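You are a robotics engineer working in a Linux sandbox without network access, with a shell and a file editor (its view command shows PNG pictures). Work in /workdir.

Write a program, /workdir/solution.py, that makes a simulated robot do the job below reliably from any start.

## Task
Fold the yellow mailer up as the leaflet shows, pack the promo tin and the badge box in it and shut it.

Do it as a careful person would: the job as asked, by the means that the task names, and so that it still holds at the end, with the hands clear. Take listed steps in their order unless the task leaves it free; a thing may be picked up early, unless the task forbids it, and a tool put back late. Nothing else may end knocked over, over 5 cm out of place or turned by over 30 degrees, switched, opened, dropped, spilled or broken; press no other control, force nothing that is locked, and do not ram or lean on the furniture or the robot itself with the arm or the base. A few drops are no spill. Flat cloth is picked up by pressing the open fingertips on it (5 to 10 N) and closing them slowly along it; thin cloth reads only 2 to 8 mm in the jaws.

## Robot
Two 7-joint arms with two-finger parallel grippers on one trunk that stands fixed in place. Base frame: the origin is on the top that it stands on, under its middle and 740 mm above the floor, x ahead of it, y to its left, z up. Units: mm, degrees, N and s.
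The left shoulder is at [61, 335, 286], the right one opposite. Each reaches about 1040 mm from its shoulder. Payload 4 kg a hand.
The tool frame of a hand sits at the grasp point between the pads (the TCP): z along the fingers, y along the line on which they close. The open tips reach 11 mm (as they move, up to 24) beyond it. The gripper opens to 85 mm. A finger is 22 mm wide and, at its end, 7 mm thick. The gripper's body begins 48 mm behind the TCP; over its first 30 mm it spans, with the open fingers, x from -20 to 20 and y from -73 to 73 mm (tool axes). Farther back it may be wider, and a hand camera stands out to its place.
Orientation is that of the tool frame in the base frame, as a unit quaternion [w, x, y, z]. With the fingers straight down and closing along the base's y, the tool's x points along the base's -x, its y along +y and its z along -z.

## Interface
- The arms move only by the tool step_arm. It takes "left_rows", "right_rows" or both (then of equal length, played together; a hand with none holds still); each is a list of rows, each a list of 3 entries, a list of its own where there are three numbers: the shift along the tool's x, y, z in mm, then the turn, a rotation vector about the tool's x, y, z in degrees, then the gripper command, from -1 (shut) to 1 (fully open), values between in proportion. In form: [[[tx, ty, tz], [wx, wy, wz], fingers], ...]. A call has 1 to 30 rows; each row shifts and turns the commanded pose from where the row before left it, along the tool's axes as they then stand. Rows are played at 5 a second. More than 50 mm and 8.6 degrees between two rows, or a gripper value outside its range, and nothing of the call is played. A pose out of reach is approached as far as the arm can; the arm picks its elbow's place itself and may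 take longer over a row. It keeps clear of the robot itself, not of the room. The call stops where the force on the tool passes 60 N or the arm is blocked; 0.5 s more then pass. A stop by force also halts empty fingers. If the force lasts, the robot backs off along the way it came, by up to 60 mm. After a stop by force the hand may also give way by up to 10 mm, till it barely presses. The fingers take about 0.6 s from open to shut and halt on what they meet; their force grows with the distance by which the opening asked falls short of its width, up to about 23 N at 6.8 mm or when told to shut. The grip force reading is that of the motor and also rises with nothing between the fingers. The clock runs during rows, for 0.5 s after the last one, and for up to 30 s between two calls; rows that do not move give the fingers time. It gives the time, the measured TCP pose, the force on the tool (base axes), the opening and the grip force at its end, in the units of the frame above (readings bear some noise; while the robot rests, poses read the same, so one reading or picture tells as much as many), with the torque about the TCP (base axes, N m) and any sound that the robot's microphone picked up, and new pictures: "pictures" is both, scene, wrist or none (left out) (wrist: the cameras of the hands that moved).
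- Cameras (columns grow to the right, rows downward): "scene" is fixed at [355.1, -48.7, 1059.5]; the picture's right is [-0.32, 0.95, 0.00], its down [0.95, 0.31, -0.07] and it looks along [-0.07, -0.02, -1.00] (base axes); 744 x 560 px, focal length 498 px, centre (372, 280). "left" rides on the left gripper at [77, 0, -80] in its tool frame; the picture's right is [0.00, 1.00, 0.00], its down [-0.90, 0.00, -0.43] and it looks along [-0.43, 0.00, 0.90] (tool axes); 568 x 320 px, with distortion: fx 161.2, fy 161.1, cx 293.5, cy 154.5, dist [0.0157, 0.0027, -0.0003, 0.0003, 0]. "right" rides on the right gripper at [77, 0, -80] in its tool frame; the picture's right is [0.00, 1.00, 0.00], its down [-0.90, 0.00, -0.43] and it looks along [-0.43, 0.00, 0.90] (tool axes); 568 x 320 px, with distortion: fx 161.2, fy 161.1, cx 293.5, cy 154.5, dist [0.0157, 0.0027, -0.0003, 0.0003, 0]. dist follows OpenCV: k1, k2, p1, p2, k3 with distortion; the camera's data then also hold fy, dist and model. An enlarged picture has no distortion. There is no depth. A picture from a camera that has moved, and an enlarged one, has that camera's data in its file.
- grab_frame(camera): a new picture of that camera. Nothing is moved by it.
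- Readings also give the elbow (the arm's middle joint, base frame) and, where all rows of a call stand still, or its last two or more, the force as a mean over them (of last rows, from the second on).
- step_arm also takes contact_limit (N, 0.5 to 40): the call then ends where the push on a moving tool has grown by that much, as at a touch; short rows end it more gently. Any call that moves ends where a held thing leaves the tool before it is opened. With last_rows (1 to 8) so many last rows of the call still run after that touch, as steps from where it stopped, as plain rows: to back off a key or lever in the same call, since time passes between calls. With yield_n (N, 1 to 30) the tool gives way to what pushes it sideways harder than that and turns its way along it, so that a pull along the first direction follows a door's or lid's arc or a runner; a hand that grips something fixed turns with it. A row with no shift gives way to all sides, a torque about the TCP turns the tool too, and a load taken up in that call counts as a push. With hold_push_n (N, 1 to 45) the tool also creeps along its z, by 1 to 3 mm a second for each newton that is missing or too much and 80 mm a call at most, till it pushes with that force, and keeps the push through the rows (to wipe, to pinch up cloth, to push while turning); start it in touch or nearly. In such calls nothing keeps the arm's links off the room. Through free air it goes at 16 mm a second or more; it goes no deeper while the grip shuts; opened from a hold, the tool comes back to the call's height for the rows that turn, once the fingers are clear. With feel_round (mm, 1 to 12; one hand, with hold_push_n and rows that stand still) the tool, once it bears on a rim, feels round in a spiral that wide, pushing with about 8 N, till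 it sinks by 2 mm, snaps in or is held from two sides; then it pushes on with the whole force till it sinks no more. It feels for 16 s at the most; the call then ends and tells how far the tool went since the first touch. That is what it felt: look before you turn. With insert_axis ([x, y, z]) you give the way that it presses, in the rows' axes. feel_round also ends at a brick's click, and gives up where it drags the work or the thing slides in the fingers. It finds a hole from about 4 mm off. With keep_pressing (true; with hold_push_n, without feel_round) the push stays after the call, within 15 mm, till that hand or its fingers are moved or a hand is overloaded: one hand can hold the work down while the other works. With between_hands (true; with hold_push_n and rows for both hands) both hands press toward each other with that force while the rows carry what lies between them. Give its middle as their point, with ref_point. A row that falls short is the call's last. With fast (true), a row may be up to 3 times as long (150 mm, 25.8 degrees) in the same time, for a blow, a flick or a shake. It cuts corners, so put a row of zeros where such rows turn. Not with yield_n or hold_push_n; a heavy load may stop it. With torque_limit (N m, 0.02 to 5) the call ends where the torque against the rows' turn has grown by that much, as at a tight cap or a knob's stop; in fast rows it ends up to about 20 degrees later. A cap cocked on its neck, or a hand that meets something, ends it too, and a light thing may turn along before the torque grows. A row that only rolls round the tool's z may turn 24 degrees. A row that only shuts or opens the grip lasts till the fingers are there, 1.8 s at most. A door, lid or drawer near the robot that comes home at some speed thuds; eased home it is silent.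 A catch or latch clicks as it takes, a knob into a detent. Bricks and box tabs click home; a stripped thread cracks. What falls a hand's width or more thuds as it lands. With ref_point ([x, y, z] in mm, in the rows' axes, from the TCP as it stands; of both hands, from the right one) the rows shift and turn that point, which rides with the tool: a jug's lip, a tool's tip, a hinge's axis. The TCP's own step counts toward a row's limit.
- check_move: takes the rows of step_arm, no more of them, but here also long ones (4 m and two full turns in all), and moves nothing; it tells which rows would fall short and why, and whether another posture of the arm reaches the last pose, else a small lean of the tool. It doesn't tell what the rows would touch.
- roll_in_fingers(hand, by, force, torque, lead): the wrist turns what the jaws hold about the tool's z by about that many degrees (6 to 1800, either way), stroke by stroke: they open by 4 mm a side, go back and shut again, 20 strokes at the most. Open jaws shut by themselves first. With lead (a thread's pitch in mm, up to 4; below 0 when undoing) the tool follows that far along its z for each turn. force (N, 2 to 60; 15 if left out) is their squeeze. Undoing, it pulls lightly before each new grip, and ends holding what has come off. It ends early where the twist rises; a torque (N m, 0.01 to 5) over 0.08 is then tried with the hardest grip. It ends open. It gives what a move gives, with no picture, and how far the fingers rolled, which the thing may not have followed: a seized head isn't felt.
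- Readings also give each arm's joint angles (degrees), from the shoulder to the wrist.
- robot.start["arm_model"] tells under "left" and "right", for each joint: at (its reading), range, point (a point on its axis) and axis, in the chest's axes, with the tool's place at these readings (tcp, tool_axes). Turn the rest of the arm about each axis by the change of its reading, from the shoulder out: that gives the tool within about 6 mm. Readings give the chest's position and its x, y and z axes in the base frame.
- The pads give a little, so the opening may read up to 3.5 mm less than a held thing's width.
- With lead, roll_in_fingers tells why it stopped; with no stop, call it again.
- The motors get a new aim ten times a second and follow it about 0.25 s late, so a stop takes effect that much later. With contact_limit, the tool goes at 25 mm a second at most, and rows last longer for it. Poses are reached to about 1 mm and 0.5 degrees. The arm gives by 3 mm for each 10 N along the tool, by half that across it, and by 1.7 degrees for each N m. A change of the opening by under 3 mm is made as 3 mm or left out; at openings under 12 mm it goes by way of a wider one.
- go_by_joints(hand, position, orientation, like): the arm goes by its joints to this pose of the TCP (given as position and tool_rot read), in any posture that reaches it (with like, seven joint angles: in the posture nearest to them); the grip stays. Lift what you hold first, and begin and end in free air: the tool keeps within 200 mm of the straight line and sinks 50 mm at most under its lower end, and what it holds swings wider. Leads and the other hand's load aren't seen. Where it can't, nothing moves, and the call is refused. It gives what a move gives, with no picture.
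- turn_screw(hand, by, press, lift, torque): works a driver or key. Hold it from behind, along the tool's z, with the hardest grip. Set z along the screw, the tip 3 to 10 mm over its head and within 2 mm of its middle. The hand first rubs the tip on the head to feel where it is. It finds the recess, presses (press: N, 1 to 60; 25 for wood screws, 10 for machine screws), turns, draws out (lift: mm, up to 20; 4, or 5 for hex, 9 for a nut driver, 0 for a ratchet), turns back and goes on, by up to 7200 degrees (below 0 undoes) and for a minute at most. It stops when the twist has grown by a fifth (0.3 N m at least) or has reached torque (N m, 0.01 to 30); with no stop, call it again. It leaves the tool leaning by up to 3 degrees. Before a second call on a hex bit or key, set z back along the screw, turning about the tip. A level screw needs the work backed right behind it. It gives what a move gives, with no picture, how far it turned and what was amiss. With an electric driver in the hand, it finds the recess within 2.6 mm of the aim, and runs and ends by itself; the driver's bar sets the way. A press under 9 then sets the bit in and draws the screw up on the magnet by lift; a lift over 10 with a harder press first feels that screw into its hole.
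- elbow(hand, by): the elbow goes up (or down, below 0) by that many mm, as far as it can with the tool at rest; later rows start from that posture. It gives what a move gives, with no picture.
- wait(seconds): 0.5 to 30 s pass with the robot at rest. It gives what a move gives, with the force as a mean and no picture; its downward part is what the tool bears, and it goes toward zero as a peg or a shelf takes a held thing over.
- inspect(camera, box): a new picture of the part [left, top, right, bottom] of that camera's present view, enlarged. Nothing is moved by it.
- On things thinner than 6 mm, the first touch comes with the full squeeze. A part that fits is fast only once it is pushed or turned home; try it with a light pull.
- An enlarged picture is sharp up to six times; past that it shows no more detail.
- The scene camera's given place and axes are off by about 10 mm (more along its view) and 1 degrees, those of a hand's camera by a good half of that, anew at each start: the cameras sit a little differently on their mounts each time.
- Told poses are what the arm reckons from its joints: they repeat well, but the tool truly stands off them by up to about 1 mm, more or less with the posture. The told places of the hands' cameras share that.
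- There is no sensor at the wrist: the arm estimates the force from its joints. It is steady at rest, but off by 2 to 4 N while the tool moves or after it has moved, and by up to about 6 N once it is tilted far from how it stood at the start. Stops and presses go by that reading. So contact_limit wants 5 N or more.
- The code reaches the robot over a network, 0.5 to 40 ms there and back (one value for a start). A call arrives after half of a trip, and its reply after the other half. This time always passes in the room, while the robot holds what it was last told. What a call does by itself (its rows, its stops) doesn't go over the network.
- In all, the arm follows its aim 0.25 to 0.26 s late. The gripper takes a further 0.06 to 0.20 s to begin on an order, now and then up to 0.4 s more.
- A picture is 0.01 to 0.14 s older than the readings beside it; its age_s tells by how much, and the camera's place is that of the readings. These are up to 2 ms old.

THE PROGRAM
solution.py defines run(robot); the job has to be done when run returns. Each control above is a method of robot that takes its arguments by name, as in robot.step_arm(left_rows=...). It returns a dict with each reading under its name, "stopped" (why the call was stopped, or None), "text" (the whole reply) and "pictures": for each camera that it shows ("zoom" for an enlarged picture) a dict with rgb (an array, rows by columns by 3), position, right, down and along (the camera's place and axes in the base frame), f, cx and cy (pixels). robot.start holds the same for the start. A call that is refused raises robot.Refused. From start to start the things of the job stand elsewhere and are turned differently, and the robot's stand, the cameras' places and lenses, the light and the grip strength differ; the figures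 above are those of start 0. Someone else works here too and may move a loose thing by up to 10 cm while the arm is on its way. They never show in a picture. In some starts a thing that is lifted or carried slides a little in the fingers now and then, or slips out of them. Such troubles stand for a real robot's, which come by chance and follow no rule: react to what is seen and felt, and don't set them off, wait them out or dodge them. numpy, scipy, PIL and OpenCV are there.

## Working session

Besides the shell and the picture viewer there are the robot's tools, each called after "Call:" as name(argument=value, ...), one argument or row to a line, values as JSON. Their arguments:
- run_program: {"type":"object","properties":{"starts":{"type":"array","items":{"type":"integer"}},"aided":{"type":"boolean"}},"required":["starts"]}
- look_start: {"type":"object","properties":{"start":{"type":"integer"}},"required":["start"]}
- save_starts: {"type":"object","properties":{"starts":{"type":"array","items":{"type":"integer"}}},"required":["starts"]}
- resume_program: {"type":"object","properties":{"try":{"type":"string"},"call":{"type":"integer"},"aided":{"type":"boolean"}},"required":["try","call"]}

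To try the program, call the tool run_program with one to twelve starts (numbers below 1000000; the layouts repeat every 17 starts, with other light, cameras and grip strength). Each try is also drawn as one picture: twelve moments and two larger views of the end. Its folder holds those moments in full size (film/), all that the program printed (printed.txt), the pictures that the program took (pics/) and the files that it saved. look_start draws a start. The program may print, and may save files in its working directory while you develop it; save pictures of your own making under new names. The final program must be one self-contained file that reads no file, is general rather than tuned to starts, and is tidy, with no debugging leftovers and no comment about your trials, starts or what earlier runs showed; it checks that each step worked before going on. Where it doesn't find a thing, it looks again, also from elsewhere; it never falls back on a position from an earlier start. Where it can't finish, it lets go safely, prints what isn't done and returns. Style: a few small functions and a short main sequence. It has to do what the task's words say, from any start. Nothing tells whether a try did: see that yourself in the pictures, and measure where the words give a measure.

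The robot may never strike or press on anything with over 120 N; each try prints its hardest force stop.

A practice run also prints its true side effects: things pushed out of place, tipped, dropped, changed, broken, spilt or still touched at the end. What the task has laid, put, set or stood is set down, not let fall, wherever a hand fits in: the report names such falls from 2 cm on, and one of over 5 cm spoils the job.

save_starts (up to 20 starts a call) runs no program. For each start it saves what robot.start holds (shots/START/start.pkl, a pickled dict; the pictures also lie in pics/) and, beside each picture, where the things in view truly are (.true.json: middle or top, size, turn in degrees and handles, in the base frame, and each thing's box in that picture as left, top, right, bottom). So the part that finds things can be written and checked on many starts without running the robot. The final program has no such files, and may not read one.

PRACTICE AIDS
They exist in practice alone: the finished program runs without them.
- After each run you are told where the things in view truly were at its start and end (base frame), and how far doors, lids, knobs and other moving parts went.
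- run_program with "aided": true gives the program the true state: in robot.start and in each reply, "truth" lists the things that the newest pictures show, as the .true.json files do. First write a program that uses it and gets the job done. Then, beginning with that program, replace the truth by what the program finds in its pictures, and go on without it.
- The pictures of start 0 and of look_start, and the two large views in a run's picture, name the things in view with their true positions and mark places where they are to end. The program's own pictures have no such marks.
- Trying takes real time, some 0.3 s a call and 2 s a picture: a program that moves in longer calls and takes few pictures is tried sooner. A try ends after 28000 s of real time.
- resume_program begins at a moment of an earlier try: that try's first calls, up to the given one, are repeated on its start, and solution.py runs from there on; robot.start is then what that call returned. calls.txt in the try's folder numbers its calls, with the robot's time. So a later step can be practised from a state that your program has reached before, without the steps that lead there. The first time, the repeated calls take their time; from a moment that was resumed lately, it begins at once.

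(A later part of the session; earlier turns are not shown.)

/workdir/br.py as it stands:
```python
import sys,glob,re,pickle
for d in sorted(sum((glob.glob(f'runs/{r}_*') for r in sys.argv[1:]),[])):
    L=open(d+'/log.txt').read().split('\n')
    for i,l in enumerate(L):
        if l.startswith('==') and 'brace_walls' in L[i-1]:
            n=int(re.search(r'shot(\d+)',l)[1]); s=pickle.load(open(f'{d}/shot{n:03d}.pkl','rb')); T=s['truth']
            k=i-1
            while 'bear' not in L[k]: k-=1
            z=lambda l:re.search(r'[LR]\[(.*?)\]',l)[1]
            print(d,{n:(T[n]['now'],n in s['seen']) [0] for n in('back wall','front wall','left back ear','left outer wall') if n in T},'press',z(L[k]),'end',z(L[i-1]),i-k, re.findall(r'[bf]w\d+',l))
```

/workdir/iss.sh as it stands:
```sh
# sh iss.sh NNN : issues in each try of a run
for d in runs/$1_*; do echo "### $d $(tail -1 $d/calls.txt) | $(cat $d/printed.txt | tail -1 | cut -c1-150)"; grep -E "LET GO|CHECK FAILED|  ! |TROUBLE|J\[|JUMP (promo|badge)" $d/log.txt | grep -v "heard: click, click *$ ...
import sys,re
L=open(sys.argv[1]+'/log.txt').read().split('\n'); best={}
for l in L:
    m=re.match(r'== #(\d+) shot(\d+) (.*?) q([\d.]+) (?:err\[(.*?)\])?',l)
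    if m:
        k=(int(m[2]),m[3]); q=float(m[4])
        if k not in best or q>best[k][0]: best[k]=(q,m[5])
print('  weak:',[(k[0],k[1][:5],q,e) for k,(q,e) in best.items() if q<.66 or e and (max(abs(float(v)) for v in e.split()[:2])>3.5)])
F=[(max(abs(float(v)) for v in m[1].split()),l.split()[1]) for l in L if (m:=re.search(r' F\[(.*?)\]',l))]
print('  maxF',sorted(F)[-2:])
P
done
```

Call:
run_program(
  starts=[27,37,51,52,59,60,62,66],
  aided=true,
)

```text
start 27: the program ran to its end; ended at 739 s after 328 calls; force stops 0; side effects: none; picture: runs/062_start27/film.png
truly, at the start (base frame, mm): yellow mailer middle [258.0, -135.0, 2.0], turned 67.0 degrees; promo tin middle [160.0, 232.0, 10.0], turned -93.0 degrees; yellow mailer inside top [255.0, -133.0, 3.0], turned 67.0 degrees; badge box middle [317.0, -385.0, 10.0], turned 14.0 degrees; yellow mailer right front ear middle [386.0, -64.0, 2.0], turned to -0.0 degrees (shut 90.0, open 0.0); yellow mailer right inner wall middle [335.0, 43.0, 2.0], turned to 0.0 degrees (shut 90.0, open 0.0); yellow mailer right wall top middle [322.0, 12.0, 2.0], turned to 0.0 degrees (shut 90.0, open 0.0); yellow mailer right outer wall middle [308.0, -20.0, 2.0], turned to -0.0 degrees (shut 90.0, open 0.0); yellow mailer left front ear middle [294.0, -277.0, 2.0], turned to -0.0 degrees (shut 90.0, open 0.0); yellow mailer front wall middle [341.0, -171.0, 2.0], turned to 0.0 degrees (shut 90.0, open 0.0); yellow mailer right back ear middle [223.0, 7.0, 2.0], turned to 0.0 degrees (shut 90.0, open 0.0)
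truly, at the end (base frame, mm): yellow mailer middle [330.0, -5.0, 2.0], turned -88.0 degrees; promo tin middle [327.0, 37.0, 13.0], turned 92.0 degrees; yellow mailer inside top [334.0, -5.0, 3.0], turned -88.0 degrees; badge box middle [333.0, -48.0, 13.0], turned -86.0 degrees; yellow mailer left wall top middle [327.0, 85.0, 64.0], turned to 91.9 degrees (shut 90.0, open 0.0); yellow mailer right wall top middle [333.0, -95.0, 64.0], turned to 92.4 degrees (shut 90.0, open 0.0); yellow mailer left outer wall middle [327.0, 88.0, 33.0], turned to 89.6 degrees (shut 90.0, open 0.0); yellow mailer left lid wing middle [328.0, 76.0, 39.0], turned to 91.6 degrees (shut 90.0, open 0.0); yellow mailer left inner wall middle [327.0, 81.0, 33.0], turned to 87.5 degrees (shut 90.0, open 0.0); yellow mailer right outer wall middle [333.0, -99.0, 33.0], turned to 89.6 degrees (shut 90.0, open 0.0); yellow mailer right lid wing middle [333.0, -86.0, 39.0], turned to 91.9 degrees (shut 90.0, open 0.0); yellow mailer right back ear middle [365.0, -94.0, 31.0], turned to 89.5 degrees (shut 90.0, open 0.0); yellow mailer right inner wall middle [333.0, -92.0, 33.0], turned to 87.0 degrees (shut 90.0, open 0.0); yellow mailer lid middle [331.0, -5.0, 62.0], turned to 91.2 degrees (shut 90.0, open 0.0); green patch lead middle [293.0, 390.0, 3.0]; yellow mailer back wall middle [388.0, -3.0, 33.0], turned to 91.0 degrees (shut 90.0, open 0.0)
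truly, parts that move: yellow mailer right front ear turns from 90 (shut) to 0 (open) degrees: -0 at the start, -0 to 172 on the way, 89.5 at the end; yellow mailer right inner wall turns from 90 (shut) to 0 (open) degrees: 0 at the start, 0 to 99.6 on the way, 87 at the end; yellow mailer right wall top turns from 90 (shut) to 0 (open) degrees: 0 at the start, -0.1 to 94 on the way, 92.4 at the end; yellow mailer right outer wall turns from 90 (shut) to 0 (open) degrees: -0 at the start, -0.1 to 104.9 on the way, 89.6 at the end; yellow mailer left front ear turns from 90 (shut) to 0 (open) degrees: -0 at the start, -0 to 172 on the way, 89.5 at the end; yellow mailer front wall turns from 90 (shut) to 0 (open) degrees: 0 at the start, 0 to 116.2 on the way, 89.3 at the end; yellow mailer right back ear turns from 90 (shut) to 0 (open) degrees: 0 at the start, 0 to 162.5 on the way, 89.5 at the end; yellow mailer left outer wall turns from 90 (shut) to 0 (open) degrees: -0 at the start, -0.1 to 105.3 on the way, 89.6 at the end
The mailer is folded, packed and shut.

start 37: the program ran to its end; ended at 731 s after 324 calls; force stops 0; side effects: none; picture: runs/062_start37/film.png
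truly, at the start (base frame, mm): yellow mailer middle [228.0, -77.0, 2.0], turned 103.0 degrees; promo tin middle [152.0, 239.0, 10.0], turned -137.0 degrees; yellow mailer inside top [224.0, -78.0, 3.0], turned 103.0 degrees; badge box middle [205.0, -372.0, 10.0], turned -47.0 degrees; yellow mailer left inner wall middle [273.0, -266.0, 2.0], turned to 0.0 degrees (shut 90.0, open 0.0); yellow mailer front wall middle [316.0, -56.0, 2.0], turned to 0.0 degrees (shut 90.0, open 0.0); yellow mailer left wall top middle [265.0, -232.0, 2.0], turned to 0.0 degrees (shut 90.0, open 0.0); yellow mailer right front ear middle [288.0, 57.0, 2.0], turned to -0.0 degrees (shut 90.0, open 0.0); yellow mailer left front ear middle [342.0, -169.0, 2.0], turned to -0.0 degrees (shut 90.0, open 0.0); yellow mailer left outer wall middle [257.0, -198.0, 2.0], turned to -0.0 degrees (shut 90.0, open 0.0)
truly, at the end (base frame, mm): yellow mailer middle [335.0, -19.0, 2.0], turned -90.0 degrees; promo tin middle [332.0, 29.0, 13.0], turned 89.0 degrees; yellow mailer inside top [339.0, -19.0, 3.0], turned -90.0 degrees; badge box middle [334.0, -64.0, 13.0], turned 89.0 degrees; yellow mailer left wall top middle [335.0, 71.0, 64.0], turned to 91.5 degrees (shut 90.0, open 0.0); yellow mailer right wall top middle [335.0, -109.0, 64.0], turned to 91.8 degrees (shut 90.0, open 0.0); yellow mailer left outer wall middle [335.0, 75.0, 33.0], turned to 89.6 degrees (shut 90.0, open 0.0); yellow mailer right outer wall middle [335.0, -112.0, 33.0], turned to 89.6 degrees (shut 90.0, open 0.0); yellow mailer left lid wing middle [335.0, 63.0, 39.0], turned to 91.2 degrees (shut 90.0, open 0.0); yellow mailer right lid wing middle [336.0, -100.0, 39.0], turned to 91.4 degrees (shut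 90.0, open 0.0); yellow mailer right back ear middle [367.0, -109.0, 31.0], turned to 89.5 degrees (shut 90.0, open 0.0); yellow mailer left inner wall middle [335.0, 67.0, 33.0], turned to 87.8 degrees (shut 90.0, open 0.0); yellow mailer right inner wall middle [335.0, -105.0, 33.0], turned to 87.6 degrees (shut 90.0, open 0.0); yellow mailer lid middle [335.0, -19.0, 62.0], turned to 91.2 degrees (shut 90.0, open 0.0); yellow mailer back wall middle [393.0, -19.0, 33.0], turned to 91.0 degrees (shut 90.0, open 0.0); green patch lead middle [293.0, 390.0, 3.0]
truly, parts that move: yellow mailer left inner wall turns from 90 (shut) to 0 (open) degrees: 0 at the start, 0 to 109.4 on the way, 87.8 at the end; yellow mailer front wall turns from 90 (shut) to 0 (open) degrees: 0 at the start, 0 to 113.5 on the way, 89.3 at the end; yellow mailer left wall top turns from 90 (shut) to 0 (open) degrees: 0 at the start, 0 to 93.7 on the way, 91.5 at the end; yellow mailer right front ear turns from 90 (shut) to 0 (open) degrees: -0 at the start, -0 to 172 on the way, 89.5 at the end; yellow mailer left front ear turns from 90 (shut) to 0 (open) degrees: -0 at the start, -0 to 172 on the way, 89.5 at the end; yellow mailer left outer wall turns from 90 (shut) to 0 (open) degrees: -0 at the start, -0.1 to 106.5 on the way, 89.6 at the end; yellow mailer right inner wall turns from 90 (shut) to 0 (open) degrees: 0 at the start, 0 to 110.5 on the way, 87.6 at the end; yellow mailer right wall top turns from 90 (shut) to 0 (open) degrees: 0 at the start, 0 to 94.2 on the way, 91.8 at the end
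The mailer is folded, packed and shut.

start 51: the program ran to its end; ended at 1014 s after 516 calls; force stops 2, the hardest at 68 N; side effects: none; picture: runs/062_start51/film.png
truly, at the start (base frame, mm): yellow mailer middle [261.0, -49.0, 2.0], turned 74.0 degrees; promo tin middle [220.0, 252.0, 10.0], turned -65.0 degrees; yellow mailer inside top [257.0, -48.0, 3.0], turned 74.0 degrees; badge box middle [319.0, -318.0, 10.0], turned 88.0 degrees; yellow mailer left front ear middle [315.0, -185.0, 2.0], turned to -0.0 degrees (shut 90.0, open 0.0); yellow mailer right front ear middle [379.0, 38.0, 2.0], turned to -0.0 degrees (shut 90.0, open 0.0); yellow mailer right wall top middle [305.0, 105.0, 2.0], turned to 0.0 degrees (shut 90.0, open 0.0); yellow mailer right inner wall middle [315.0, 137.0, 2.0], turned to 0.0 degrees (shut 90.0, open 0.0); yellow mailer right outer wall middle [296.0, 71.0, 2.0], turned to -0.0 degrees (shut 90.0, open 0.0); yellow mailer front wall middle [348.0, -74.0, 2.0], turned to 0.0 degrees (shut 90.0, open 0.0); yellow mailer left inner wall middle [207.0, -236.0, 2.0], turned to 0.0 degrees (shut 90.0, open 0.0); yellow mailer left wall top middle [217.0, -203.0, 2.0], turned to 0.0 degrees (shut 90.0, open 0.0); yellow mailer left outer wall middle [226.0, -169.0, 2.0], turned to -0.0 degrees (shut 90.0, open 0.0); yellow mailer right back ear middle [207.0, 87.0, 2.0], turned to 0.0 degrees (shut 90.0, open 0.0)
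truly, at the end (base frame, mm): yellow mailer middle [264.0, 45.0, 2.0], turned -157.0 degrees; promo tin middle [305.0, 68.0, 13.0], turned 23.0 degrees; yellow mailer inside top [265.0, 41.0, 3.0], turned -157.0 degrees; badge box middle [220.0, 31.0, 13.0], turned -160.0 degrees; yellow mailer left lid wing middle [365.0, 54.0, 119.0], turned to 50.8 degrees (shut 90.0, open 0.0); yellow mailer left wall top middle [347.0, 80.0, 64.0], turned to 94.9 degrees (shut 90.0, open 0.0); yellow mailer left outer wall middle [350.0, 81.0, 33.0], turned to 89.6 degrees (shut 90.0, open 0.0); yellow mailer left front ear middle [334.0, 110.0, 32.0], turned to 89.5 degrees (shut 90.0, open 0.0); yellow mailer left inner wall middle [344.0, 78.0, 33.0], turned to 85.0 degrees (shut 90.0, open 0.0); yellow mailer right lid wing middle [198.0, -9.0, 118.0], turned to 90.9 degrees (shut 90.0, open 0.0); yellow mailer right wall top middle [181.0, 10.0, 64.0], turned to 91.0 degrees (shut 90.0, open 0.0); yellow mailer tuck flap middle [268.0, 36.0, 179.0], turned to 76.8 degrees (shut 90.0, open 0.0); yellow mailer lid middle [282.0, 1.0, 121.0], turned to 9.2 degrees (shut 90.0, open 0.0); yellow mailer right outer wall middle [177.0, 9.0, 33.0], turned to 89.6 degrees (shut 90.0, open 0.0); yellow mailer front wall middle [241.0, 100.0, 33.0], turned to 89.7 degrees (shut 90.0, open 0.0); yellow mailer right inner wall middle [184.0, 12.0, 33.0], turned to 88.4 degrees (shut 90.0, open 0.0)
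truly, parts that move: yellow mailer left front ear turns from 90 (shut) to 0 (open) degrees: -0 at the start, -0 to 172 on the way, 89.5 at the end; yellow mailer right front ear turns from 90 (shut) to 0 (open) degrees: -0 at the start, -0 to 172 on the way, 89.5 at the end; yellow mailer right wall top turns from 90 (shut) to 0 (open) degrees: 0 at the start, 0 to 94.2 on the way, 91 at the end; yellow mailer right inner wall turns from 90 (shut) to 0 (open) degrees: 0 at the start, 0 to 109.9 on the way, 88.4 at the end; yellow mailer right outer wall turns from 90 (shut) to 0 (open) degrees: -0 at the start, -0.1 to 104.9 on the way, 89.6 at the end; yellow mailer front wall turns from 90 (shut) to 0 (open) degrees: 0 at the start, 0 to 118.8 on the way, 89.7 at the end; yellow mailer left inner wall turns from 90 (shut) to 0 (open) degrees: 0 at the start, 0 to 106.3 on the way, 85 at the end; yellow mailer left wall top turns from 90 (shut) to 0 (open) degrees: 0 at the start, 0 to 96 on the way, 94.9 at the end
Stopped: the right hand does not get on. Not done: shut the lid.

start 52: the program ran to its end; ended at 864 s after 395 calls; force stops 0; side effects: none; picture: runs/062_start52/film.png
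truly, at the start (base frame, mm): yellow mailer middle [256.0, -76.0, 2.0], turned 85.0 degrees; promo tin middle [302.0, 264.0, 10.0], turned -86.0 degrees; yellow mailer inside top [252.0, -76.0, 3.0], turned 85.0 degrees; badge box middle [233.0, -392.0, 10.0], turned -118.0 degrees; yellow mailer left front ear middle [335.0, -200.0, 2.0], turned to -0.0 degrees (shut 90.0, open 0.0); yellow mailer left inner wall middle [239.0, -270.0, 2.0], turned to 0.0 degrees (shut 90.0, open 0.0); yellow mailer left wall top middle [242.0, -236.0, 2.0], turned to 0.0 degrees (shut 90.0, open 0.0); yellow mailer left outer wall middle [245.0, -201.0, 2.0], turned to -0.0 degrees (shut 90.0, open 0.0); yellow mailer front wall middle [345.0, -84.0, 2.0], turned to 0.0 degrees (shut 90.0, open 0.0); yellow mailer right front ear middle [354.0, 32.0, 2.0], turned to -0.0 degrees (shut 90.0, open 0.0); yellow mailer left back ear middle [157.0, -185.0, 2.0], turned to 0.0 degrees (shut 90.0, open 0.0); yellow mailer right outer wall middle [266.0, 48.0, 2.0], turned to -0.0 degrees (shut 90.0, open 0.0); yellow mailer right wall top middle [269.0, 83.0, 2.0], turned to 0.0 degrees (shut 90.0, open 0.0); yellow mailer right inner wall middle [272.0, 117.0, 2.0], turned to 0.0 degrees (shut 90.0, open 0.0); yellow mailer back wall middle [165.0, -69.0, 2.0], turned to -0.0 degrees (shut 90.0, open 0.0)
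truly, at the end (base frame, mm): yellow mailer middle [329.0, -58.0, 2.0], turned -89.0 degrees; promo tin middle [329.0, -15.0, 13.0], turned -88.0 degrees; yellow mailer inside top [333.0, -58.0, 3.0], turned -89.0 degrees; badge box middle [332.0, -101.0, 13.0], turned 92.0 degrees; yellow mailer left wall top middle [328.0, 33.0, 64.0], turned to 92.3 degrees (shut 90.0, open 0.0); yellow mailer right wall top middle [331.0, -148.0, 64.0], turned to 93.2 degrees (shut 90.0, open 0.0); yellow mailer left outer wall middle [328.0, 36.0, 33.0], turned to 89.6 degrees (shut 90.0, open 0.0); yellow mailer right outer wall middle [331.0, -151.0, 33.0], turned to 89.6 degrees (shut 90.0, open 0.0); yellow mailer left lid wing middle [329.0, 24.0, 39.0], turned to 91.3 degrees (shut 90.0, open 0.0); yellow mailer right lid wing middle [332.0, -139.0, 39.0], turned to 91.0 degrees (shut 90.0, open 0.0); yellow mailer right back ear middle [363.0, -147.0, 31.0], turned to 89.5 degrees (shut 90.0, open 0.0); yellow mailer left inner wall middle [328.0, 29.0, 33.0], turned to 87.0 degrees (shut 90.0, open 0.0); yellow mailer right inner wall middle [331.0, -144.0, 33.0], turned to 86.1 degrees (shut 90.0, open 0.0); yellow mailer lid middle [330.0, -58.0, 62.0], turned to 91.1 degrees (shut 90.0, open 0.0); yellow mailer back wall middle [388.0, -57.0, 33.0], turned to 91.1 degrees (shut 90.0, open 0.0); yellow mailer tuck flap middle [273.0, -59.0, 32.0], turned to 88.5 degrees (shut 90.0, open 0.0)
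truly, parts that move: yellow mailer left front ear turns from 90 (shut) to 0 (open) degrees: -0 at the start, -0 to 172 on the way, 89.5 at the end; yellow mailer left inner wall turns from 90 (shut) to 0 (open) degrees: 0 at the start, 0 to 109.7 on the way, 87 at the end; yellow mailer left wall top turns from 90 (shut) to 0 (open) degrees: 0 at the start, 0 to 94 on the way, 92.3 at the end; yellow mailer left outer wall turns from 90 (shut) to 0 (open) degrees: -0 at the start, -0 to 106 on the way, 89.6 at the end; yellow mailer front wall turns from 90 (shut) to 0 (open) degrees: 0 at the start, 0 to 117.9 on the way, 89.3 at the end; yellow mailer right front ear turns from 90 (shut) to 0 (open) degrees: -0 at the start, -0 to 172 on the way, 89.5 at the end; yellow mailer left back ear turns from 90 (shut) to 0 (open) degrees: 0 at the start, 0 to 160.5 on the way, 89.5 at the end; yellow mailer right outer wall turns from 90 (shut) to 0 (open) degrees: -0 at the start, -0.1 to 106.1 on the way, 89.6 at the end
The mailer is folded, packed and shut.

start 59: the program ran to its end; ended at 733 s after 331 calls; force stops 0; side effects: none; picture: runs/062_start59/film.png
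truly, at the start (base frame, mm): yellow mailer middle [293.0, -102.0, 2.0], turned 115.0 degrees; promo tin middle [41.0, 164.0, 10.0], turned 179.0 degrees; yellow mailer inside top [289.0, -103.0, 3.0], turned 115.0 degrees; badge box middle [287.0, -382.0, 10.0], turned 43.0 degrees; yellow mailer left inner wall middle [375.0, -277.0, 2.0], turned to 0.0 degrees (shut 90.0, open 0.0); yellow mailer left wall top middle [361.0, -246.0, 2.0], turned to 0.0 degrees (shut 90.0, open 0.0); yellow mailer left outer wall middle [346.0, -215.0, 2.0], turned to -0.0 degrees (shut 90.0, open 0.0); yellow mailer front wall middle [375.0, -63.0, 2.0], turned to 0.0 degrees (shut 90.0, open 0.0); yellow mailer left back ear middle [261.0, -245.0, 2.0], turned to 0.0 degrees (shut 90.0, open 0.0); yellow mailer left front ear middle [423.0, -169.0, 2.0], turned to -0.0 degrees (shut 90.0, open 0.0); yellow mailer right front ear middle [324.0, 41.0, 2.0], turned to -0.0 degrees (shut 90.0, open 0.0); yellow mailer left lid wing middle [175.0, -273.0, 2.0], turned to 0.0 degrees (shut 90.0, open 0.0)
truly, at the end (base frame, mm): yellow mailer middle [328.0, -10.0, 2.0], turned -88.0 degrees; promo tin middle [325.0, 29.0, 13.0], turned 91.0 degrees; yellow mailer inside top [332.0, -10.0, 3.0], turned -88.0 degrees; badge box middle [329.0, -54.0, 13.0], turned -88.0 degrees; yellow mailer left wall top middle [325.0, 80.0, 64.0], turned to 93.0 degrees (shut 90.0, open 0.0); yellow mailer right wall top middle [332.0, -101.0, 64.0], turned to 92.0 degrees (shut 90.0, open 0.0); yellow mailer left outer wall middle [325.0, 83.0, 33.0], turned to 89.6 degrees (shut 90.0, open 0.0); yellow mailer left lid wing middle [326.0, 71.0, 39.0], turned to 91.9 degrees (shut 90.0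, open 0.0); yellow mailer left inner wall middle [325.0, 76.0, 33.0], turned to 86.4 degrees (shut 90.0, open 0.0); yellow mailer right outer wall middle [332.0, -104.0, 33.0], turned to 89.6 degrees (shut 90.0, open 0.0); yellow mailer right lid wing middle [332.0, -92.0, 39.0], turned to 91.0 degrees (shut 90.0, open 0.0); yellow mailer right back ear middle [364.0, -99.0, 31.0], turned to 89.5 degrees (shut 90.0, open 0.0); yellow mailer right inner wall middle [331.0, -97.0, 33.0], turned to 87.3 degrees (shut 90.0, open 0.0); yellow mailer lid middle [329.0, -10.0, 62.0], turned to 91.2 degrees (shut 90.0, open 0.0); yellow mailer back wall middle [387.0, -8.0, 33.0], turned to 91.0 degrees (shut 90.0, open 0.0); green patch lead middle [293.0, 390.0, 3.0]
truly, parts that move: yellow mailer left inner wall turns from 90 (shut) to 0 (open) degrees: 0 at the start, 0 to 110.7 on the way, 86.4 at the end; yellow mailer left wall top turns from 90 (shut) to 0 (open) degrees: 0 at the start, 0 to 94.3 on the way, 93 at the end; yellow mailer left outer wall turns from 90 (shut) to 0 (open) degrees: -0 at the start, -0 to 106.3 on the way, 89.6 at the end; yellow mailer front wall turns from 90 (shut) to 0 (open) degrees: 0 at the start, 0 to 116 on the way, 89.3 at the end; yellow mailer left back ear turns from 90 (shut) to 0 (open) degrees: 0 at the start, 0 to 164.5 on the way, 89.5 at the end; yellow mailer left front ear turns from 90 (shut) to 0 (open) degrees: -0 at the start, -0 to 172 on the way, 89.5 at the end; yellow mailer right front ear turns from 90 (shut) to 0 (open) degrees: -0 at the start, -0 to 171.8 on the way, 89.5 at the end; yellow mailer left lid wing turns from 90 (shut) to 0 (open) degrees: 0 at the start, -1.3 to 172 on the way, 91.9 at the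 end
The mailer is folded, packed and shut.

start 60: the program ran to its end; ended at 842 s after 381 calls; force stops 0; side effects: none; picture: runs/062_start60/film.png
truly, at the start (base frame, mm): yellow mailer middle [297.0, -85.0, 2.0], turned 108.0 degrees; promo tin middle [273.0, 237.0, 10.0], turned 92.0 degrees; yellow mailer inside top [293.0, -86.0, 3.0], turned 108.0 degrees; badge box middle [195.0, -328.0, 10.0], turned -4.0 degrees; yellow mailer left inner wall middle [356.0, -270.0, 2.0], turned to 0.0 degrees (shut 90.0, open 0.0); yellow mailer left wall top middle [345.0, -238.0, 2.0], turned to 0.0 degrees (shut 90.0, open 0.0); yellow mailer left front ear middle [417.0, -169.0, 2.0], turned to -0.0 degrees (shut 90.0, open 0.0); yellow mailer left outer wall middle [335.0, -204.0, 2.0], turned to -0.0 degrees (shut 90.0, open 0.0); yellow mailer left back ear middle [247.0, -223.0, 2.0], turned to 0.0 degrees (shut 90.0, open 0.0); yellow mailer right front ear middle [347.0, 53.0, 2.0], turned to -0.0 degrees (shut 90.0, open 0.0); yellow mailer front wall middle [383.0, -58.0, 2.0], turned to 0.0 degrees (shut 90.0, open 0.0); yellow mailer left lid wing middle [157.0, -240.0, 2.0], turned to 0.0 degrees (shut 90.0, open 0.0); yellow mailer back wall middle [211.0, -112.0, 2.0], turned to -0.0 degrees (shut 90.0, open 0.0); yellow mailer right outer wall middle [260.0, 34.0, 2.0], turned to -0.0 degrees (shut 90.0, open 0.0); yellow mailer right wall top middle [249.0, 67.0, 2.0], turned to 0.0 degrees (shut 90.0, open 0.0); yellow mailer right inner wall middle [239.0, 100.0, 2.0], turned to 0.0 degrees (shut 90.0, open 0.0)
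truly, at the end (base frame, mm): yellow mailer middle [333.0, -73.0, 2.0], turned -88.0 degrees; promo tin middle [331.0, -31.0, 13.0], turned -87.0 degrees; yellow mailer inside top [337.0, -73.0, 3.0], turned -88.0 degrees; badge box middle [336.0, -114.0, 13.0], turned -87.0 degrees; yellow mailer right wall top middle [336.0, -163.0, 64.0], turned to 91.2 degrees (shut 90.0, open 0.0); yellow mailer left wall top middle [330.0, 17.0, 64.0], turned to 93.1 degrees (shut 90.0, open 0.0); yellow mailer right outer wall middle [336.0, -166.0, 33.0], turned to 89.6 degrees (shut 90.0, open 0.0); yellow mailer left outer wall middle [330.0, 21.0, 33.0], turned to 89.6 degrees (shut 90.0, open 0.0); yellow mailer right lid wing middle [337.0, -154.0, 39.0], turned to 91.2 degrees (shut 90.0, open 0.0); yellow mailer left lid wing middle [331.0, 9.0, 39.0], turned to 91.6 degrees (shut 90.0, open 0.0); yellow mailer right back ear middle [368.0, -162.0, 31.0], turned to 89.5 degrees (shut 90.0, open 0.0); yellow mailer right inner wall middle [336.0, -159.0, 33.0], turned to 88.1 degrees (shut 90.0, open 0.0); yellow mailer left inner wall middle [330.0, 14.0, 33.0], turned to 86.2 degrees (shut 90.0, open 0.0); yellow mailer lid middle [334.0, -73.0, 62.0], turned to 91.1 degrees (shut 90.0, open 0.0); yellow mailer back wall middle [392.0, -71.0, 33.0], turned to 91.1 degrees (shut 90.0, open 0.0); yellow mailer tuck flap middle [277.0, -75.0, 32.0], turned to 88.5 degrees (shut 90.0, open 0.0)
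truly, parts that move: yellow mailer left inner wall turns from 90 (shut) to 0 (open) degrees: 0 at the start, 0 to 102.5 on the way, 86.2 at the end; yellow mailer left wall top turns from 90 (shut) to 0 (open) degrees: 0 at the start, 0 to 94.2 on the way, 93.1 at the end; yellow mailer left front ear turns from 90 (shut) to 0 (open) degrees: -0 at the start, -0 to 172 on the way, 89.5 at the end; yellow mailer left outer wall turns from 90 (shut) to 0 (open) degrees: -0 at the start, -0.1 to 105.2 on the way, 89.6 at the end; yellow mailer left back ear turns from 90 (shut) to 0 (open) degrees: 0 at the start, 0 to 164.9 on the way, 89.5 at the end; yellow mailer right front ear turns from 90 (shut) to 0 (open) degrees: -0 at the start, -0 to 172 on the way, 89.5 at the end; yellow mailer front wall turns from 90 (shut) to 0 (open) degrees: 0 at the start, 0 to 117.3 on the way, 89.3 at the end; yellow mailer left lid wing turns from 90 (shut) to 0 (open) degrees: 0 at the start, -2.2 to 172 on the way, 91.6 at the end
The mailer is folded, packed and shut.

start 62: the program ran to its end; ended at 461 s after 237 calls; force stops 0; side effects: none; picture: runs/062_start62/film.png
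truly, at the start (base frame, mm): yellow mailer middle [212.0, -87.0, 2.0], turned 120.0 degrees; promo tin middle [250.0, 265.0, 10.0], turned 152.0 degrees; yellow mailer inside top [209.0, -89.0, 3.0], turned 120.0 degrees; badge box middle [204.0, -335.0, 10.0], turned -37.0 degrees; yellow mailer front wall middle [291.0, -42.0, 2.0], turned to 0.0 degrees (shut 90.0, open 0.0); yellow mailer right front ear middle [232.0, 58.0, 2.0], turned to -0.0 degrees (shut 90.0, open 0.0); yellow mailer left front ear middle [348.0, -143.0, 2.0], turned to -0.0 degrees (shut 90.0, open 0.0); yellow mailer left inner wall middle [309.0, -255.0, 2.0], turned to 0.0 degrees (shut 90.0, open 0.0); yellow mailer left wall top middle [292.0, -226.0, 2.0], turned to 0.0 degrees (shut 90.0, open 0.0); yellow mailer right outer wall middle [150.0, 21.0, 2.0], turned to -0.0 degrees (shut 90.0, open 0.0); yellow mailer right wall top middle [133.0, 52.0, 2.0], turned to 0.0 degrees (shut 90.0, open 0.0); yellow mailer left outer wall middle [275.0, -195.0, 2.0], turned to -0.0 degrees (shut 90.0, open 0.0)
truly, at the end (base frame, mm): yellow mailer middle [287.0, -55.0, 2.0], turned -87.0 degrees; promo tin middle [250.0, 265.0, 10.0], turned 152.0 degrees; yellow mailer inside top [291.0, -54.0, 3.0], turned -87.0 degrees; badge box middle [204.0, -335.0, 10.0], turned -37.0 degrees; yellow mailer left inner wall middle [280.0, 93.0, 84.0], turned to 22.9 degrees (shut 90.0, open 0.0); yellow mailer left wall top middle [280.0, 82.0, 52.0], turned to 1.2 degrees (shut 90.0, open 0.0); yellow mailer left outer wall middle [282.0, 59.0, 26.0], turned to 49.2 degrees (shut 90.0, open 0.0); yellow mailer right inner wall middle [296.0, -248.0, 2.0], turned to 0.0 degrees (shut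 90.0, open 0.0); yellow mailer left back ear middle [349.0, 42.0, 41.0], turned to 82.8 degrees (shut 90.0, open 0.0); yellow mailer right back ear middle [358.0, -145.0, 41.0], turned to 82.3 degrees (shut 90.0, open 0.0); yellow mailer right lid wing middle [446.0, -152.0, 76.0], turned to -0.4 degrees (shut 90.0, open 0.0); yellow mailer left lid wing middle [436.0, 58.0, 76.0], turned to 0.1 degrees (shut 90.0, open 0.0); yellow mailer right wall top middle [295.0, -214.0, 2.0], turned to -0.0 degrees (shut 90.0, open 0.0); yellow mailer left front ear middle [223.0, 33.0, 42.0], turned to 87.7 degrees (shut 90.0, open 0.0); yellow mailer right front ear middle [232.0, -148.0, 42.0], turned to 88.1 degrees (shut 90.0, open 0.0); yellow mailer right outer wall middle [293.0, -179.0, 2.0], turned to 0.0 degrees (shut 90.0, open 0.0)
truly, parts that move: yellow mailer front wall turns from 90 (shut) to 0 (open) degrees: 0 at the start, 0 to 112.1 on the way, 47.7 at the end; yellow mailer right front ear turns from 90 (shut) to 0 (open) degrees: -0 at the start, -1.3 to 172 on the way, 88.1 at the end; yellow mailer left front ear turns from 90 (shut) to 0 (open) degrees: -0 at the start, -0 to 172 on the way, 87.7 at the end; yellow mailer left inner wall turns from 90 (shut) to 0 (open) degrees: 0 at the start, 0 to 52.2 on the way, 22.9 at the end; yellow mailer left wall top turns from 90 (shut) to 0 (open) degrees: 0 at the start, -0.2 to 6.3 on the way, 1.2 at the end; yellow mailer right outer wall turns from 90 (shut) to 0 (open) degrees: -0 at the start, -0 to 0.4 on the way, 0 at the end; yellow mailer right wall top turns from 90 (shut) to 0 (open) degrees: 0 at the start, 0 to 0 on the way, -0 at the end; yellow mailer left outer wall turns from 90 (shut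) to 0 (open) degrees: -0 at the start, -0.1 to 105.1 on the way, 49.2 at the end
Stopped: it did not take. Not done: raise the side walls; roll the side walls in; pack the promo tin; pack the badge box; fold the tuck flap and the wings; shut the lid.

start 66: the program ran to its end; ended at 3160 s after 1244 calls; force stops 0; side effects: none; picture: runs/062_start66/film.png
truly, at the start (base frame, mm): yellow mailer middle [190.0, -41.0, 2.0], turned 70.0 degrees; promo tin middle [229.0, 286.0, 10.0], turned 167.0 degrees; yellow mailer inside top [186.0, -40.0, 3.0], turned 70.0 degrees; badge box middle [256.0, -267.0, 10.0], turned 95.0 degrees; yellow mailer right inner wall middle [258.0, 141.0, 2.0], turned to 0.0 degrees (shut 90.0, open 0.0); yellow mailer right front ear middle [314.0, 37.0, 2.0], turned to -0.0 degrees (shut 90.0, open 0.0); yellow mailer right wall top middle [246.0, 109.0, 2.0], turned to 0.0 degrees (shut 90.0, open 0.0); yellow mailer right outer wall middle [234.0, 76.0, 2.0], turned to -0.0 degrees (shut 90.0, open 0.0); yellow mailer front wall middle [275.0, -73.0, 2.0], turned to 0.0 degrees (shut 90.0, open 0.0); yellow mailer right back ear middle [147.0, 99.0, 2.0], turned to 0.0 degrees (shut 90.0, open 0.0); green patch lead middle [243.0, 440.0, 3.0]; yellow mailer left front ear middle [233.0, -181.0, 2.0], turned to -0.0 degrees (shut 90.0, open 0.0)
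truly, at the end (base frame, mm): yellow mailer middle [282.0, 34.0, 2.0], turned -89.0 degrees; promo tin middle [235.0, 308.0, 10.0], turned -179.0 degrees; yellow mailer inside top [286.0, 34.0, 3.0], turned -89.0 degrees; badge box middle [256.0, -267.0, 10.0], turned 95.0 degrees; yellow mailer right lid wing middle [343.0, -70.0, 123.0], turned to -0.4 degrees (shut 90.0, open 0.0); yellow mailer left lid wing middle [341.0, 140.0, 123.0], turned to -1.2 degrees (shut 90.0, open 0.0); yellow mailer right wall top middle [283.0, -56.0, 64.0], turned to 93.4 degrees (shut 90.0, open 0.0); yellow mailer left wall top middle [281.0, 124.0, 64.0], turned to 92.1 degrees (shut 90.0, open 0.0); yellow mailer tuck flap middle [343.0, 35.0, 207.0], turned to 0.5 degrees (shut 90.0, open 0.0); yellow mailer left outer wall middle [281.0, 128.0, 33.0], turned to 89.6 degrees (shut 90.0, open 0.0); yellow mailer right outer wall middle [283.0, -59.0, 33.0], turned to 89.6 degrees (shut 90.0, open 0.0); yellow mailer left back ear middle [313.0, 125.0, 32.0], turned to 89.5 degrees (shut 90.0, open 0.0); yellow mailer right back ear middle [316.0, -55.0, 32.0], turned to 89.5 degrees (shut 90.0, open 0.0); yellow mailer left inner wall middle [281.0, 121.0, 33.0], turned to 87.2 degrees (shut 90.0, open 0.0); yellow mailer right inner wall middle [283.0, -52.0, 33.0], turned to 86.0 degrees (shut 90.0, open 0.0); yellow mailer right front ear middle [250.0, -56.0, 32.0], turned to 89.5 degrees (shut 90.0, open 0.0)
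truly, parts that move: yellow mailer right inner wall turns from 90 (shut) to 0 (open) degrees: 0 at the start, 0 to 110.2 on the way, 86 at the end; yellow mailer right front ear turns from 90 (shut) to 0 (open) degrees: -0 at the start, -0 to 171.8 on the way, 89.5 at the end; yellow mailer right wall top turns from 90 (shut) to 0 (open) degrees: 0 at the start, 0 to 94.2 on the way, 93.4 at the end; yellow mailer right outer wall turns from 90 (shut) to 0 (open) degrees: -0 at the start, -0.1 to 105.3 on the way, 89.6 at the end; yellow mailer front wall turns from 90 (shut) to 0 (open) degrees: 0 at the start, 0 to 115.3 on the way, 89.3 at the end; yellow mailer right back ear turns from 90 (shut) to 0 (open) degrees: 0 at the start, 0 to 164 on the way, 89.5 at the end; yellow mailer left front ear turns from 90 (shut) to 0 (open) degrees: -0 at the start, -2.5 to 171.9 on the way, 89.5 at the end; yellow mailer left outer wall turns from 90 (shut) to 0 (open) degrees: -0 at the start, -0 to 106.6 on the way, 89.6 at the end
Stopped: the promo tin does not stay put. Not done: pack the promo tin; pack the badge box; fold the tuck flap and the wings; shut the lid.
```

```bash
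cd /workdir; sh iss.sh 062 170 12; python3 br.py 062 | sed "s/'//g;s/ wall//g;s/left //g"
```

```text
### runs/062_start27 328 739.1 s step_arm | The mailer is folded, packed and shut.
#46 drag+10 L[60.2 -33.7 34.2] F[-0.3 -1.5 -0.2] w2.7   fw=89 M[1,1,3|0|1] J[35, 73, -75, 75, 69, 81, -174]
   ! t343.1 stopped in row 4 (left hand): the held thing left the tool; the commanded pose is now the measured one 
   ! t394.6 stopped in row 16 (right hand): the held thing left the tool; the commanded pose is now the measured one 
  weak: [(24, 'maile', 0.48, '-2.3 1.3 0.1'), (27, 'promo', 0.58, '-2.9 0.7 0.6'), (33, 'promo', 0.98, '4.6 0.1 -0.9')]
  maxF [(38.7, 'roll_side+10'), (44.4, 'hold+8')]
### runs/062_start37 324 731.4 s step_arm | The mailer is folded, packed and shut.
   ! t683.6 stopped in row 17 (right hand): the held thing left the tool; the commanded pose is now the measured one 
  weak: [(33, 'promo', 0.98, '4.4 -2.4 -1.2')]
  maxF [(36.3, 'roll_side+10'), (39.9, 'hold+8')]
### runs/062_start51 516 1014.3 s step_arm | Stopped: the right hand does not get on. Not done: shut the lid.
   JUMP promo tin [325.0, 47.0, 13.0] 88.0 -> [337.0, 33.0, 13.0] 74.0
   JUMP badge box [323.0, -41.0, 13.0] -92.0 -> [314.0, -55.0, 13.0] -109.0
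   JUMP promo tin [336.0, 34.0, 13.0] 74.0 -> [321.0, 39.0, 13.0] 59.0
   JUMP badge box [312.0, -53.0, 13.0] -109.0 -> [276.0, -40.0, 13.0] -123.0
   JUMP badge box [276.0, -40.0, 13.0] -123.0 -> [255.0, -27.0, 13.0] -132.0
   ! t692.8 stopped in row 23 (right hand): the force on the tool passed its limit at 63 N (the readings are from after the stop); t 
#309 lower_lid+16 R[8.3 0.6 103.0] F[0.6 1.6 9.5] w66.3  TROUBLE llw=57 tf=154 M[42,-8,2|-23|0] J[85, 27, 29, 116, 5, 36, -171]
LET GO Trouble('the right hand was stopped in row 23 (right hand): the force on the tool passed its limit at 63 N (the readings are from after the stop); the commanded po
#310 let_go+11 R[8.5 0.8 104.3] F[1.7 -1.2 2.3] w85.0 (15)  lid=13 tf=110 M[39,-8,2|-24|0] J[86, 27, 29, 116, 5, 36, -172]
#311 let_go+12 R[33.2 1.6 186.5] F[0.7 0.6 -1.9] w85.0 (16)  lid=10 tf=84 M[39,-8,4|-24|2] J[104, 20, 48, 110, 1, 51, -168]
LET GO None
CHECK FAILED
  weak: [(33, 'promo', 0.96, '4.7 -1.4 -1.0'), (48, 'maile', 0.16, '48.0 -35.7 4.4'), (51, 'maile', 0.48, '9.3 11.2 0.7'), (54, 'maile', 0.47, '93.6 51.8 16.5'), (55, 'maile', 0.11, '89.0 45.4 6.9')]
  maxF [(38.3, 'roll_side+10'), (41.4, 'hold+8')]
### runs/062_start52 395 864.5 s step_arm | The mailer is folded, packed and shut.
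   ! t407.1 stopped in row 16 (right hand): the held thing left the tool; the commanded pose is now the measured one 
   JUMP promo tin [302.0, 264.0, 10.0] -86.0 -> [231.0, 282.0, 10.0] -85.0
   JUMP promo tin [229.0, 283.0, 10.0] -85.0 -> [208.0, 288.0, 10.0] -84.0
LET GO Trouble('the promo tin has shifted in the fingers')
   ! t521.2 stopped in row 1 (left hand): the held thing left the tool; the commanded pose is now the measured one 
#244 put_back+5 L[26.4 189.5 36.8] F[0.7 -0.8 -0.8]  TROUBLE M[-1,-1,2|-0|0] 
CHECK FAILED
LET GO None
   ! t635.0 stopped in row 19 (right hand): the held thing left the tool; the commanded pose is now the measured one 
#298 carry+4 R[44.6 254.8 29.6] F[-0.5 0.4 1.2] w34.5  TROUBLE  
LET GO Trouble('the right hand was stopped in row 19 (right hand): the held thing left the tool; the commanded pose is now the measured one')
CHECK FAILED
  weak: [(27, 'promo', 0.91, '5.9 -0.7 0.9'), (32, 'promo', 0.17, None), (36, 'promo', 0.0, '-25.1 -272.5 -57.0'), (37, 'promo', 0.47, '26.5 5.0 0.7'), (54, 'badge', 0.0, '87.5 324.8 87.0')]
  maxF [(38.2, 'roll_side+10'), (44.1, 'hold+8')]
### runs/062_start59 331 733.2 s step_arm | The mailer is folded, packed and shut.
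   ! t341.7 stopped in row 4 (left hand): the held thing left the tool; the commanded pose is now the measured one 
  weak: []
  maxF [(37.1, 'roll_side+10'), (40.6, 'hold+8')]
### runs/062_start60 381 842.5 s step_arm | The mailer is folded, packed and shut.
   ! t93.3 stopped in row 3 (right hand): the held thing left the tool; the commanded pose is now the measured one 
CHECK FAILED
   ! t601.6 stopped in row 21 (right hand): the held thing left the tool; the commanded pose is now the measured one 
#280 carry+4 R[47.1 253.6 29.7] F[-1.2 0.1 -0.1] w10.8  TROUBLE M[2,3,2|-1|0] 
LET GO Trouble('the right hand was stopped in row 21 (right hand): the held thing left the tool; the commanded pose is now the measured one')
CHECK FAILED
   ! t793.0 stopped in row 18 (right hand): the held thing left the tool; the commanded pose is now the measured one 
   ! t795.5 stopped in row 8 (right hand): the held thing left the tool; the commanded pose is now the measured one 
#374 park+5 R[-19.1 219.9 198.6] F[-0.3 -1.0 1.4] (22)   J[-11, 8, -20, 115, 3, 59, 172]
#381 park+5 R[-19.8 219.5 199.3] F[-0.4 0.2 -1.4]   M[-3,1,2|0|0] J[-9, 8, -18, 115, 3, 60, 171]
  weak: [(42, 'badge', 0.0, '93.2 318.2 14.0')]
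  maxF [(34.7, 'seat_tabs+4'), (42.5, 'hold+8')]
### runs/062_start62 237 461.4 s step_arm | Stopped: it did not take. Not done: raise the side walls; roll the side walls in; pack the promo tin; pack the badge box; fold the tuck flap and the w
CHECK FAILED
CHECK FAILED
CHECK FAILED
CHECK FAILED
CHECK FAILED
LET GO Trouble('it did not take')
  weak: []
  maxF [(31.1, 'hold+8'), (40.1, 'hold+8')]
### runs/062_start66 1244 3160.1 s step_arm | Stopped: the promo tin does not stay put. Not done: pack the promo tin; pack the badge box; fold the tuck flap and the wings; shut the lid.
   JUMP promo tin [229.0, 286.0, 10.0] 167.0 -> [235.0, 308.0, 10.0] -179.0
LET GO None
LET GO None
LET GO None
LET GO None
LET GO None
#280 park+5 L[-19.5 222.0 197.5] F[-0.9 -0.8 0.2]   M[-2,3,2|1|0] J[34, 7, 19, 118, -1, 66, 166]
LET GO Trouble('the promo tin does not stay put')
#281 park+5 L[-19.7 222.0 197.6] F[-0.9 -0.9 0.2]   M[-2,3,2|1|0] J[34, 7, 19, 118, -1, 66, 165]
#287 park+5 L[-19.4 223.6 198.9] F[1.4 -1.3 -1.0]   M[-2,1,2|0|0] J[34, 6, 19, 118, -1, 66, 165]
CHECK FAILED
LET GO None
  weak: [(27, 'promo', 0.0, '0.2 1.3 -0.8'), (31, 'promo', 0.0, '-0.4 2.2 0.0'), (35, 'promo', 0.0, '-0.4 2.4 0.0'), (39, 'promo', 0.0, '-0.3 2.3 0.0'), (43, 'promo', 0.0, '-0.3 2.1 -0.0'), (50, 'promo', 0.0, '-9.9 -337.5 39.0'), (51, 'promo', 0.0, '-0.3 2.1 0.1'), (55, 'promo', 0.0, '-0.3 2.3 0.0'), (59, 'promo', 0.0, '-0.7 2.3 0.1'), (63, 'promo', 0.0, '-0.4 2.2 0.1'), (67, 'promo', 0.0, '-0.3 2.2 0.1'), (71, 'promo', 0.0, '-0.3 2.0 0.0'), (78, 'promo', 0.0, '-9.9 -337.6 39.0'), (79, 'promo', 0.0, '-0.5 2.3 0.0'), (83, 'promo', 0.0, '-0.2 2.1 0.1'), (87, 'promo', 0.0, '-0.5 2.1 0.1'), (91, 'promo', 0.0, '-0.4 2.1 0.2'), (95, 'promo', 0.0, '-0.7 2.1 0.2'), (99, 'promo', 0.0, '-0.4 1.9 0.1'), (106, 'promo',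 0.0, '-10.5 -337.7 39.0'), (107, 'promo', 0.0, '-0.5 2.1 -0.0'), (111, 'promo', 0.0, '-0.5 2.1 0.0'), (115, 'promo', 0.0, '-0.6 2.1 0.1'), (119, 'promo', 0.0, '-0.4 2.1 0.1'), (123, 'promo', 0.0, '-0.5 1.8 0.0'), (127, 'promo', 0.0, '-0.4 2.5 -0.0'), (134, 'promo', 0.0, '-10.8 -342.5 29.0'), (135, 'promo', 0.0, '-0.2 2.3 0.1'), (139, 'promo', 0.0, '-0.9 2.3 0.1'), (143, 'promo', 0.0, '-0.4 2.0 0.1'), (147, 'promo', 0.0, '-0.4 2.2 0.1'), (151, 'promo', 0.0, '-0.5 2.7 0.2'), (155, 'promo', 0.0, '-0.3 2.1 0.2'), (162, 'promo', 0.0, '-10.8 -337.6 29.0'), (163, 'promo', 0.0, '-0.3 2.3 0.1'), (167, 'promo', 0.0, '-0.4 2.1 0.1'), (171, 'promo', 0.0, '-0.4 2.2 0.0'), (175, 'promo', 0.0, '-0.4 1.9 0.0'), (179, 'promo', 0.0, '-0.7 2.6 0.2'), (183, 'promo', 0.0, '-0.5 2.3 0.1'), (190, 'promo', 0.0, '-10.7 -342.6 29.0'), (191, 'promo', 0.0, '-0.4 2.4 0.1'), (195, 'promo', 0.0, '-0.4 2.0 0.0'), (199, 'promo', 0.0, '-0.4 2.3 0.1'), (203, 'promo', 0.0, '-0.5 2.2 -0.0'), (207, 'promo', 0.0, '-0.4 2.3 0.0'), (211, 'promo', 0.0, '-0.3 2.1 0.0'), (218, 'promo', 0.0, '-9.6 -337.5 39.0'), (219, 'promo', 0.0, '-0.5 2.2 0.1'), (223, 'promo', 0.0, '-0.6 2.2 0.0'), (227, 'promo', 0.0, '-0.6 2.1 0.1'), (231, 'promo', 0.0, '-0.3 1.8 0.0'), (235, 'promo', 0.0, '-0.6 2.2 0.1'), (239, 'promo', 0.0, '-0.7 1.9 -0.0'), (246, 'promo', 0.0, '-10.8 -337.4 29.0'), (247, 'promo', 0.0, '-0.4 2.0 0.0'), (251, 'promo', 0.0, '-0.3 2.0 0.0'), (255, 'promo', 0.0, '-0.4 2.0 -0.0'), (259, 'promo', 0.0, '-0.4 1.8 0.1'), (263, 'promo', 0.0, '-0.5 2.1 0.1'), (267, 'promo', 0.0, '-0.3 1.9 0.0'), (274, 'promo', 0.0, '-5.4 -342.5 29.0'), (275, 'promo', 0.0, '-0.3 1.9 -0.0'), (279, 'promo', 0.0, '-0.3 2.1 0.1'), (283, 'promo', 0.0, '-0.3 2.1 0.0'), (287, 'promo', 0.0, '-0.5 1.7 0.0'), (291, 'promo', 0.0, '-0.5 2.3 -0.1'),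 (295, 'promo', 0.0, '-0.4 2.0 -0.2'), (302, 'promo', 0.0, '-10.6 -337.4 39.0'), (303, 'promo', 0.0, '-0.5 2.2 -0.1'), (307, 'promo', 0.0, '-0.4 2.1 -0.1'), (311, 'promo', 0.0, '-0.5 2.2 -0.1'), (315, 'promo', 0.0, '-0.3 2.0 -0.1'), (319, 'promo', 0.0, '-0.5 1.8 -0.0'), (323, 'promo', 0.0, '-0.2 2.1 -0.1'), (330, 'promo', 0.0, '-9.8 -337.2 39.0'), (331, 'promo', 0.0, '-0.5 2.0 -0.1'), (335, 'promo', 0.0, '-0.3 2.1 0.1'), (340, 'promo', 0.0, '0.3 -0.6 -0.3'), (344, 'promo', 0.0, '-0.6 2.1 0.1'), (348, 'promo', 0.0, '-0.3 2.1 0.0'), (353, 'promo', 0.0, '0.3 -0.3 -0.6'), (360, 'promo', 0.0, '-5.1 -342.4 29.0')]
  maxF [(37.0, 'hold+8'), (43.5, 'hold+8')]
runs/062_start27 {back: 89.8, front: 89.2, back ear: 92.0, outer: 48.0} press -2.1 85.4 50.0 end -0.6 87.1 51.3 10 [bw88, fw92]
runs/062_start37 {back: 90.3, front: 89.3, back ear: 94.7, outer: 48.9} press -4.7 88.4 49.5 end -1.1 89.9 48.5 11 [bw88, fw92]
runs/062_start51 {back: 85.4, front: 87.7, back ear: 92.9, outer: 46.2} press -1.7 88.7 49.6 end 1.5 90.6 51.5 14 [bw82, fw89]
runs/062_start52 {back: 85.8, front: 87.1, back ear: 93.5, outer: 48.9} press -1.0 87.4 47.8 end 1.0 89.1 50.4 12 [bw83, fw90]
runs/062_start59 {back: 87.7, front: 88.5, back ear: 95.7, outer: 49.6} press -1.5 86.3 49.2 end 0.5 86.9 50.7 12 [bw86, fw92]
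runs/062_start60 {back: 90.2, front: 89.5, back ear: 95.0, outer: 48.3} press -4.0 85.6 47.8 end -0.7 86.6 48.9 11 [bw89, fw92]
runs/062_start66 {back: 90.3, front: 89.1, back ear: 92.9, outer: 47.2} press -4.5 87.7 49.4 end -1.3 89.3 49.8 10 [bw87, fw93]
```

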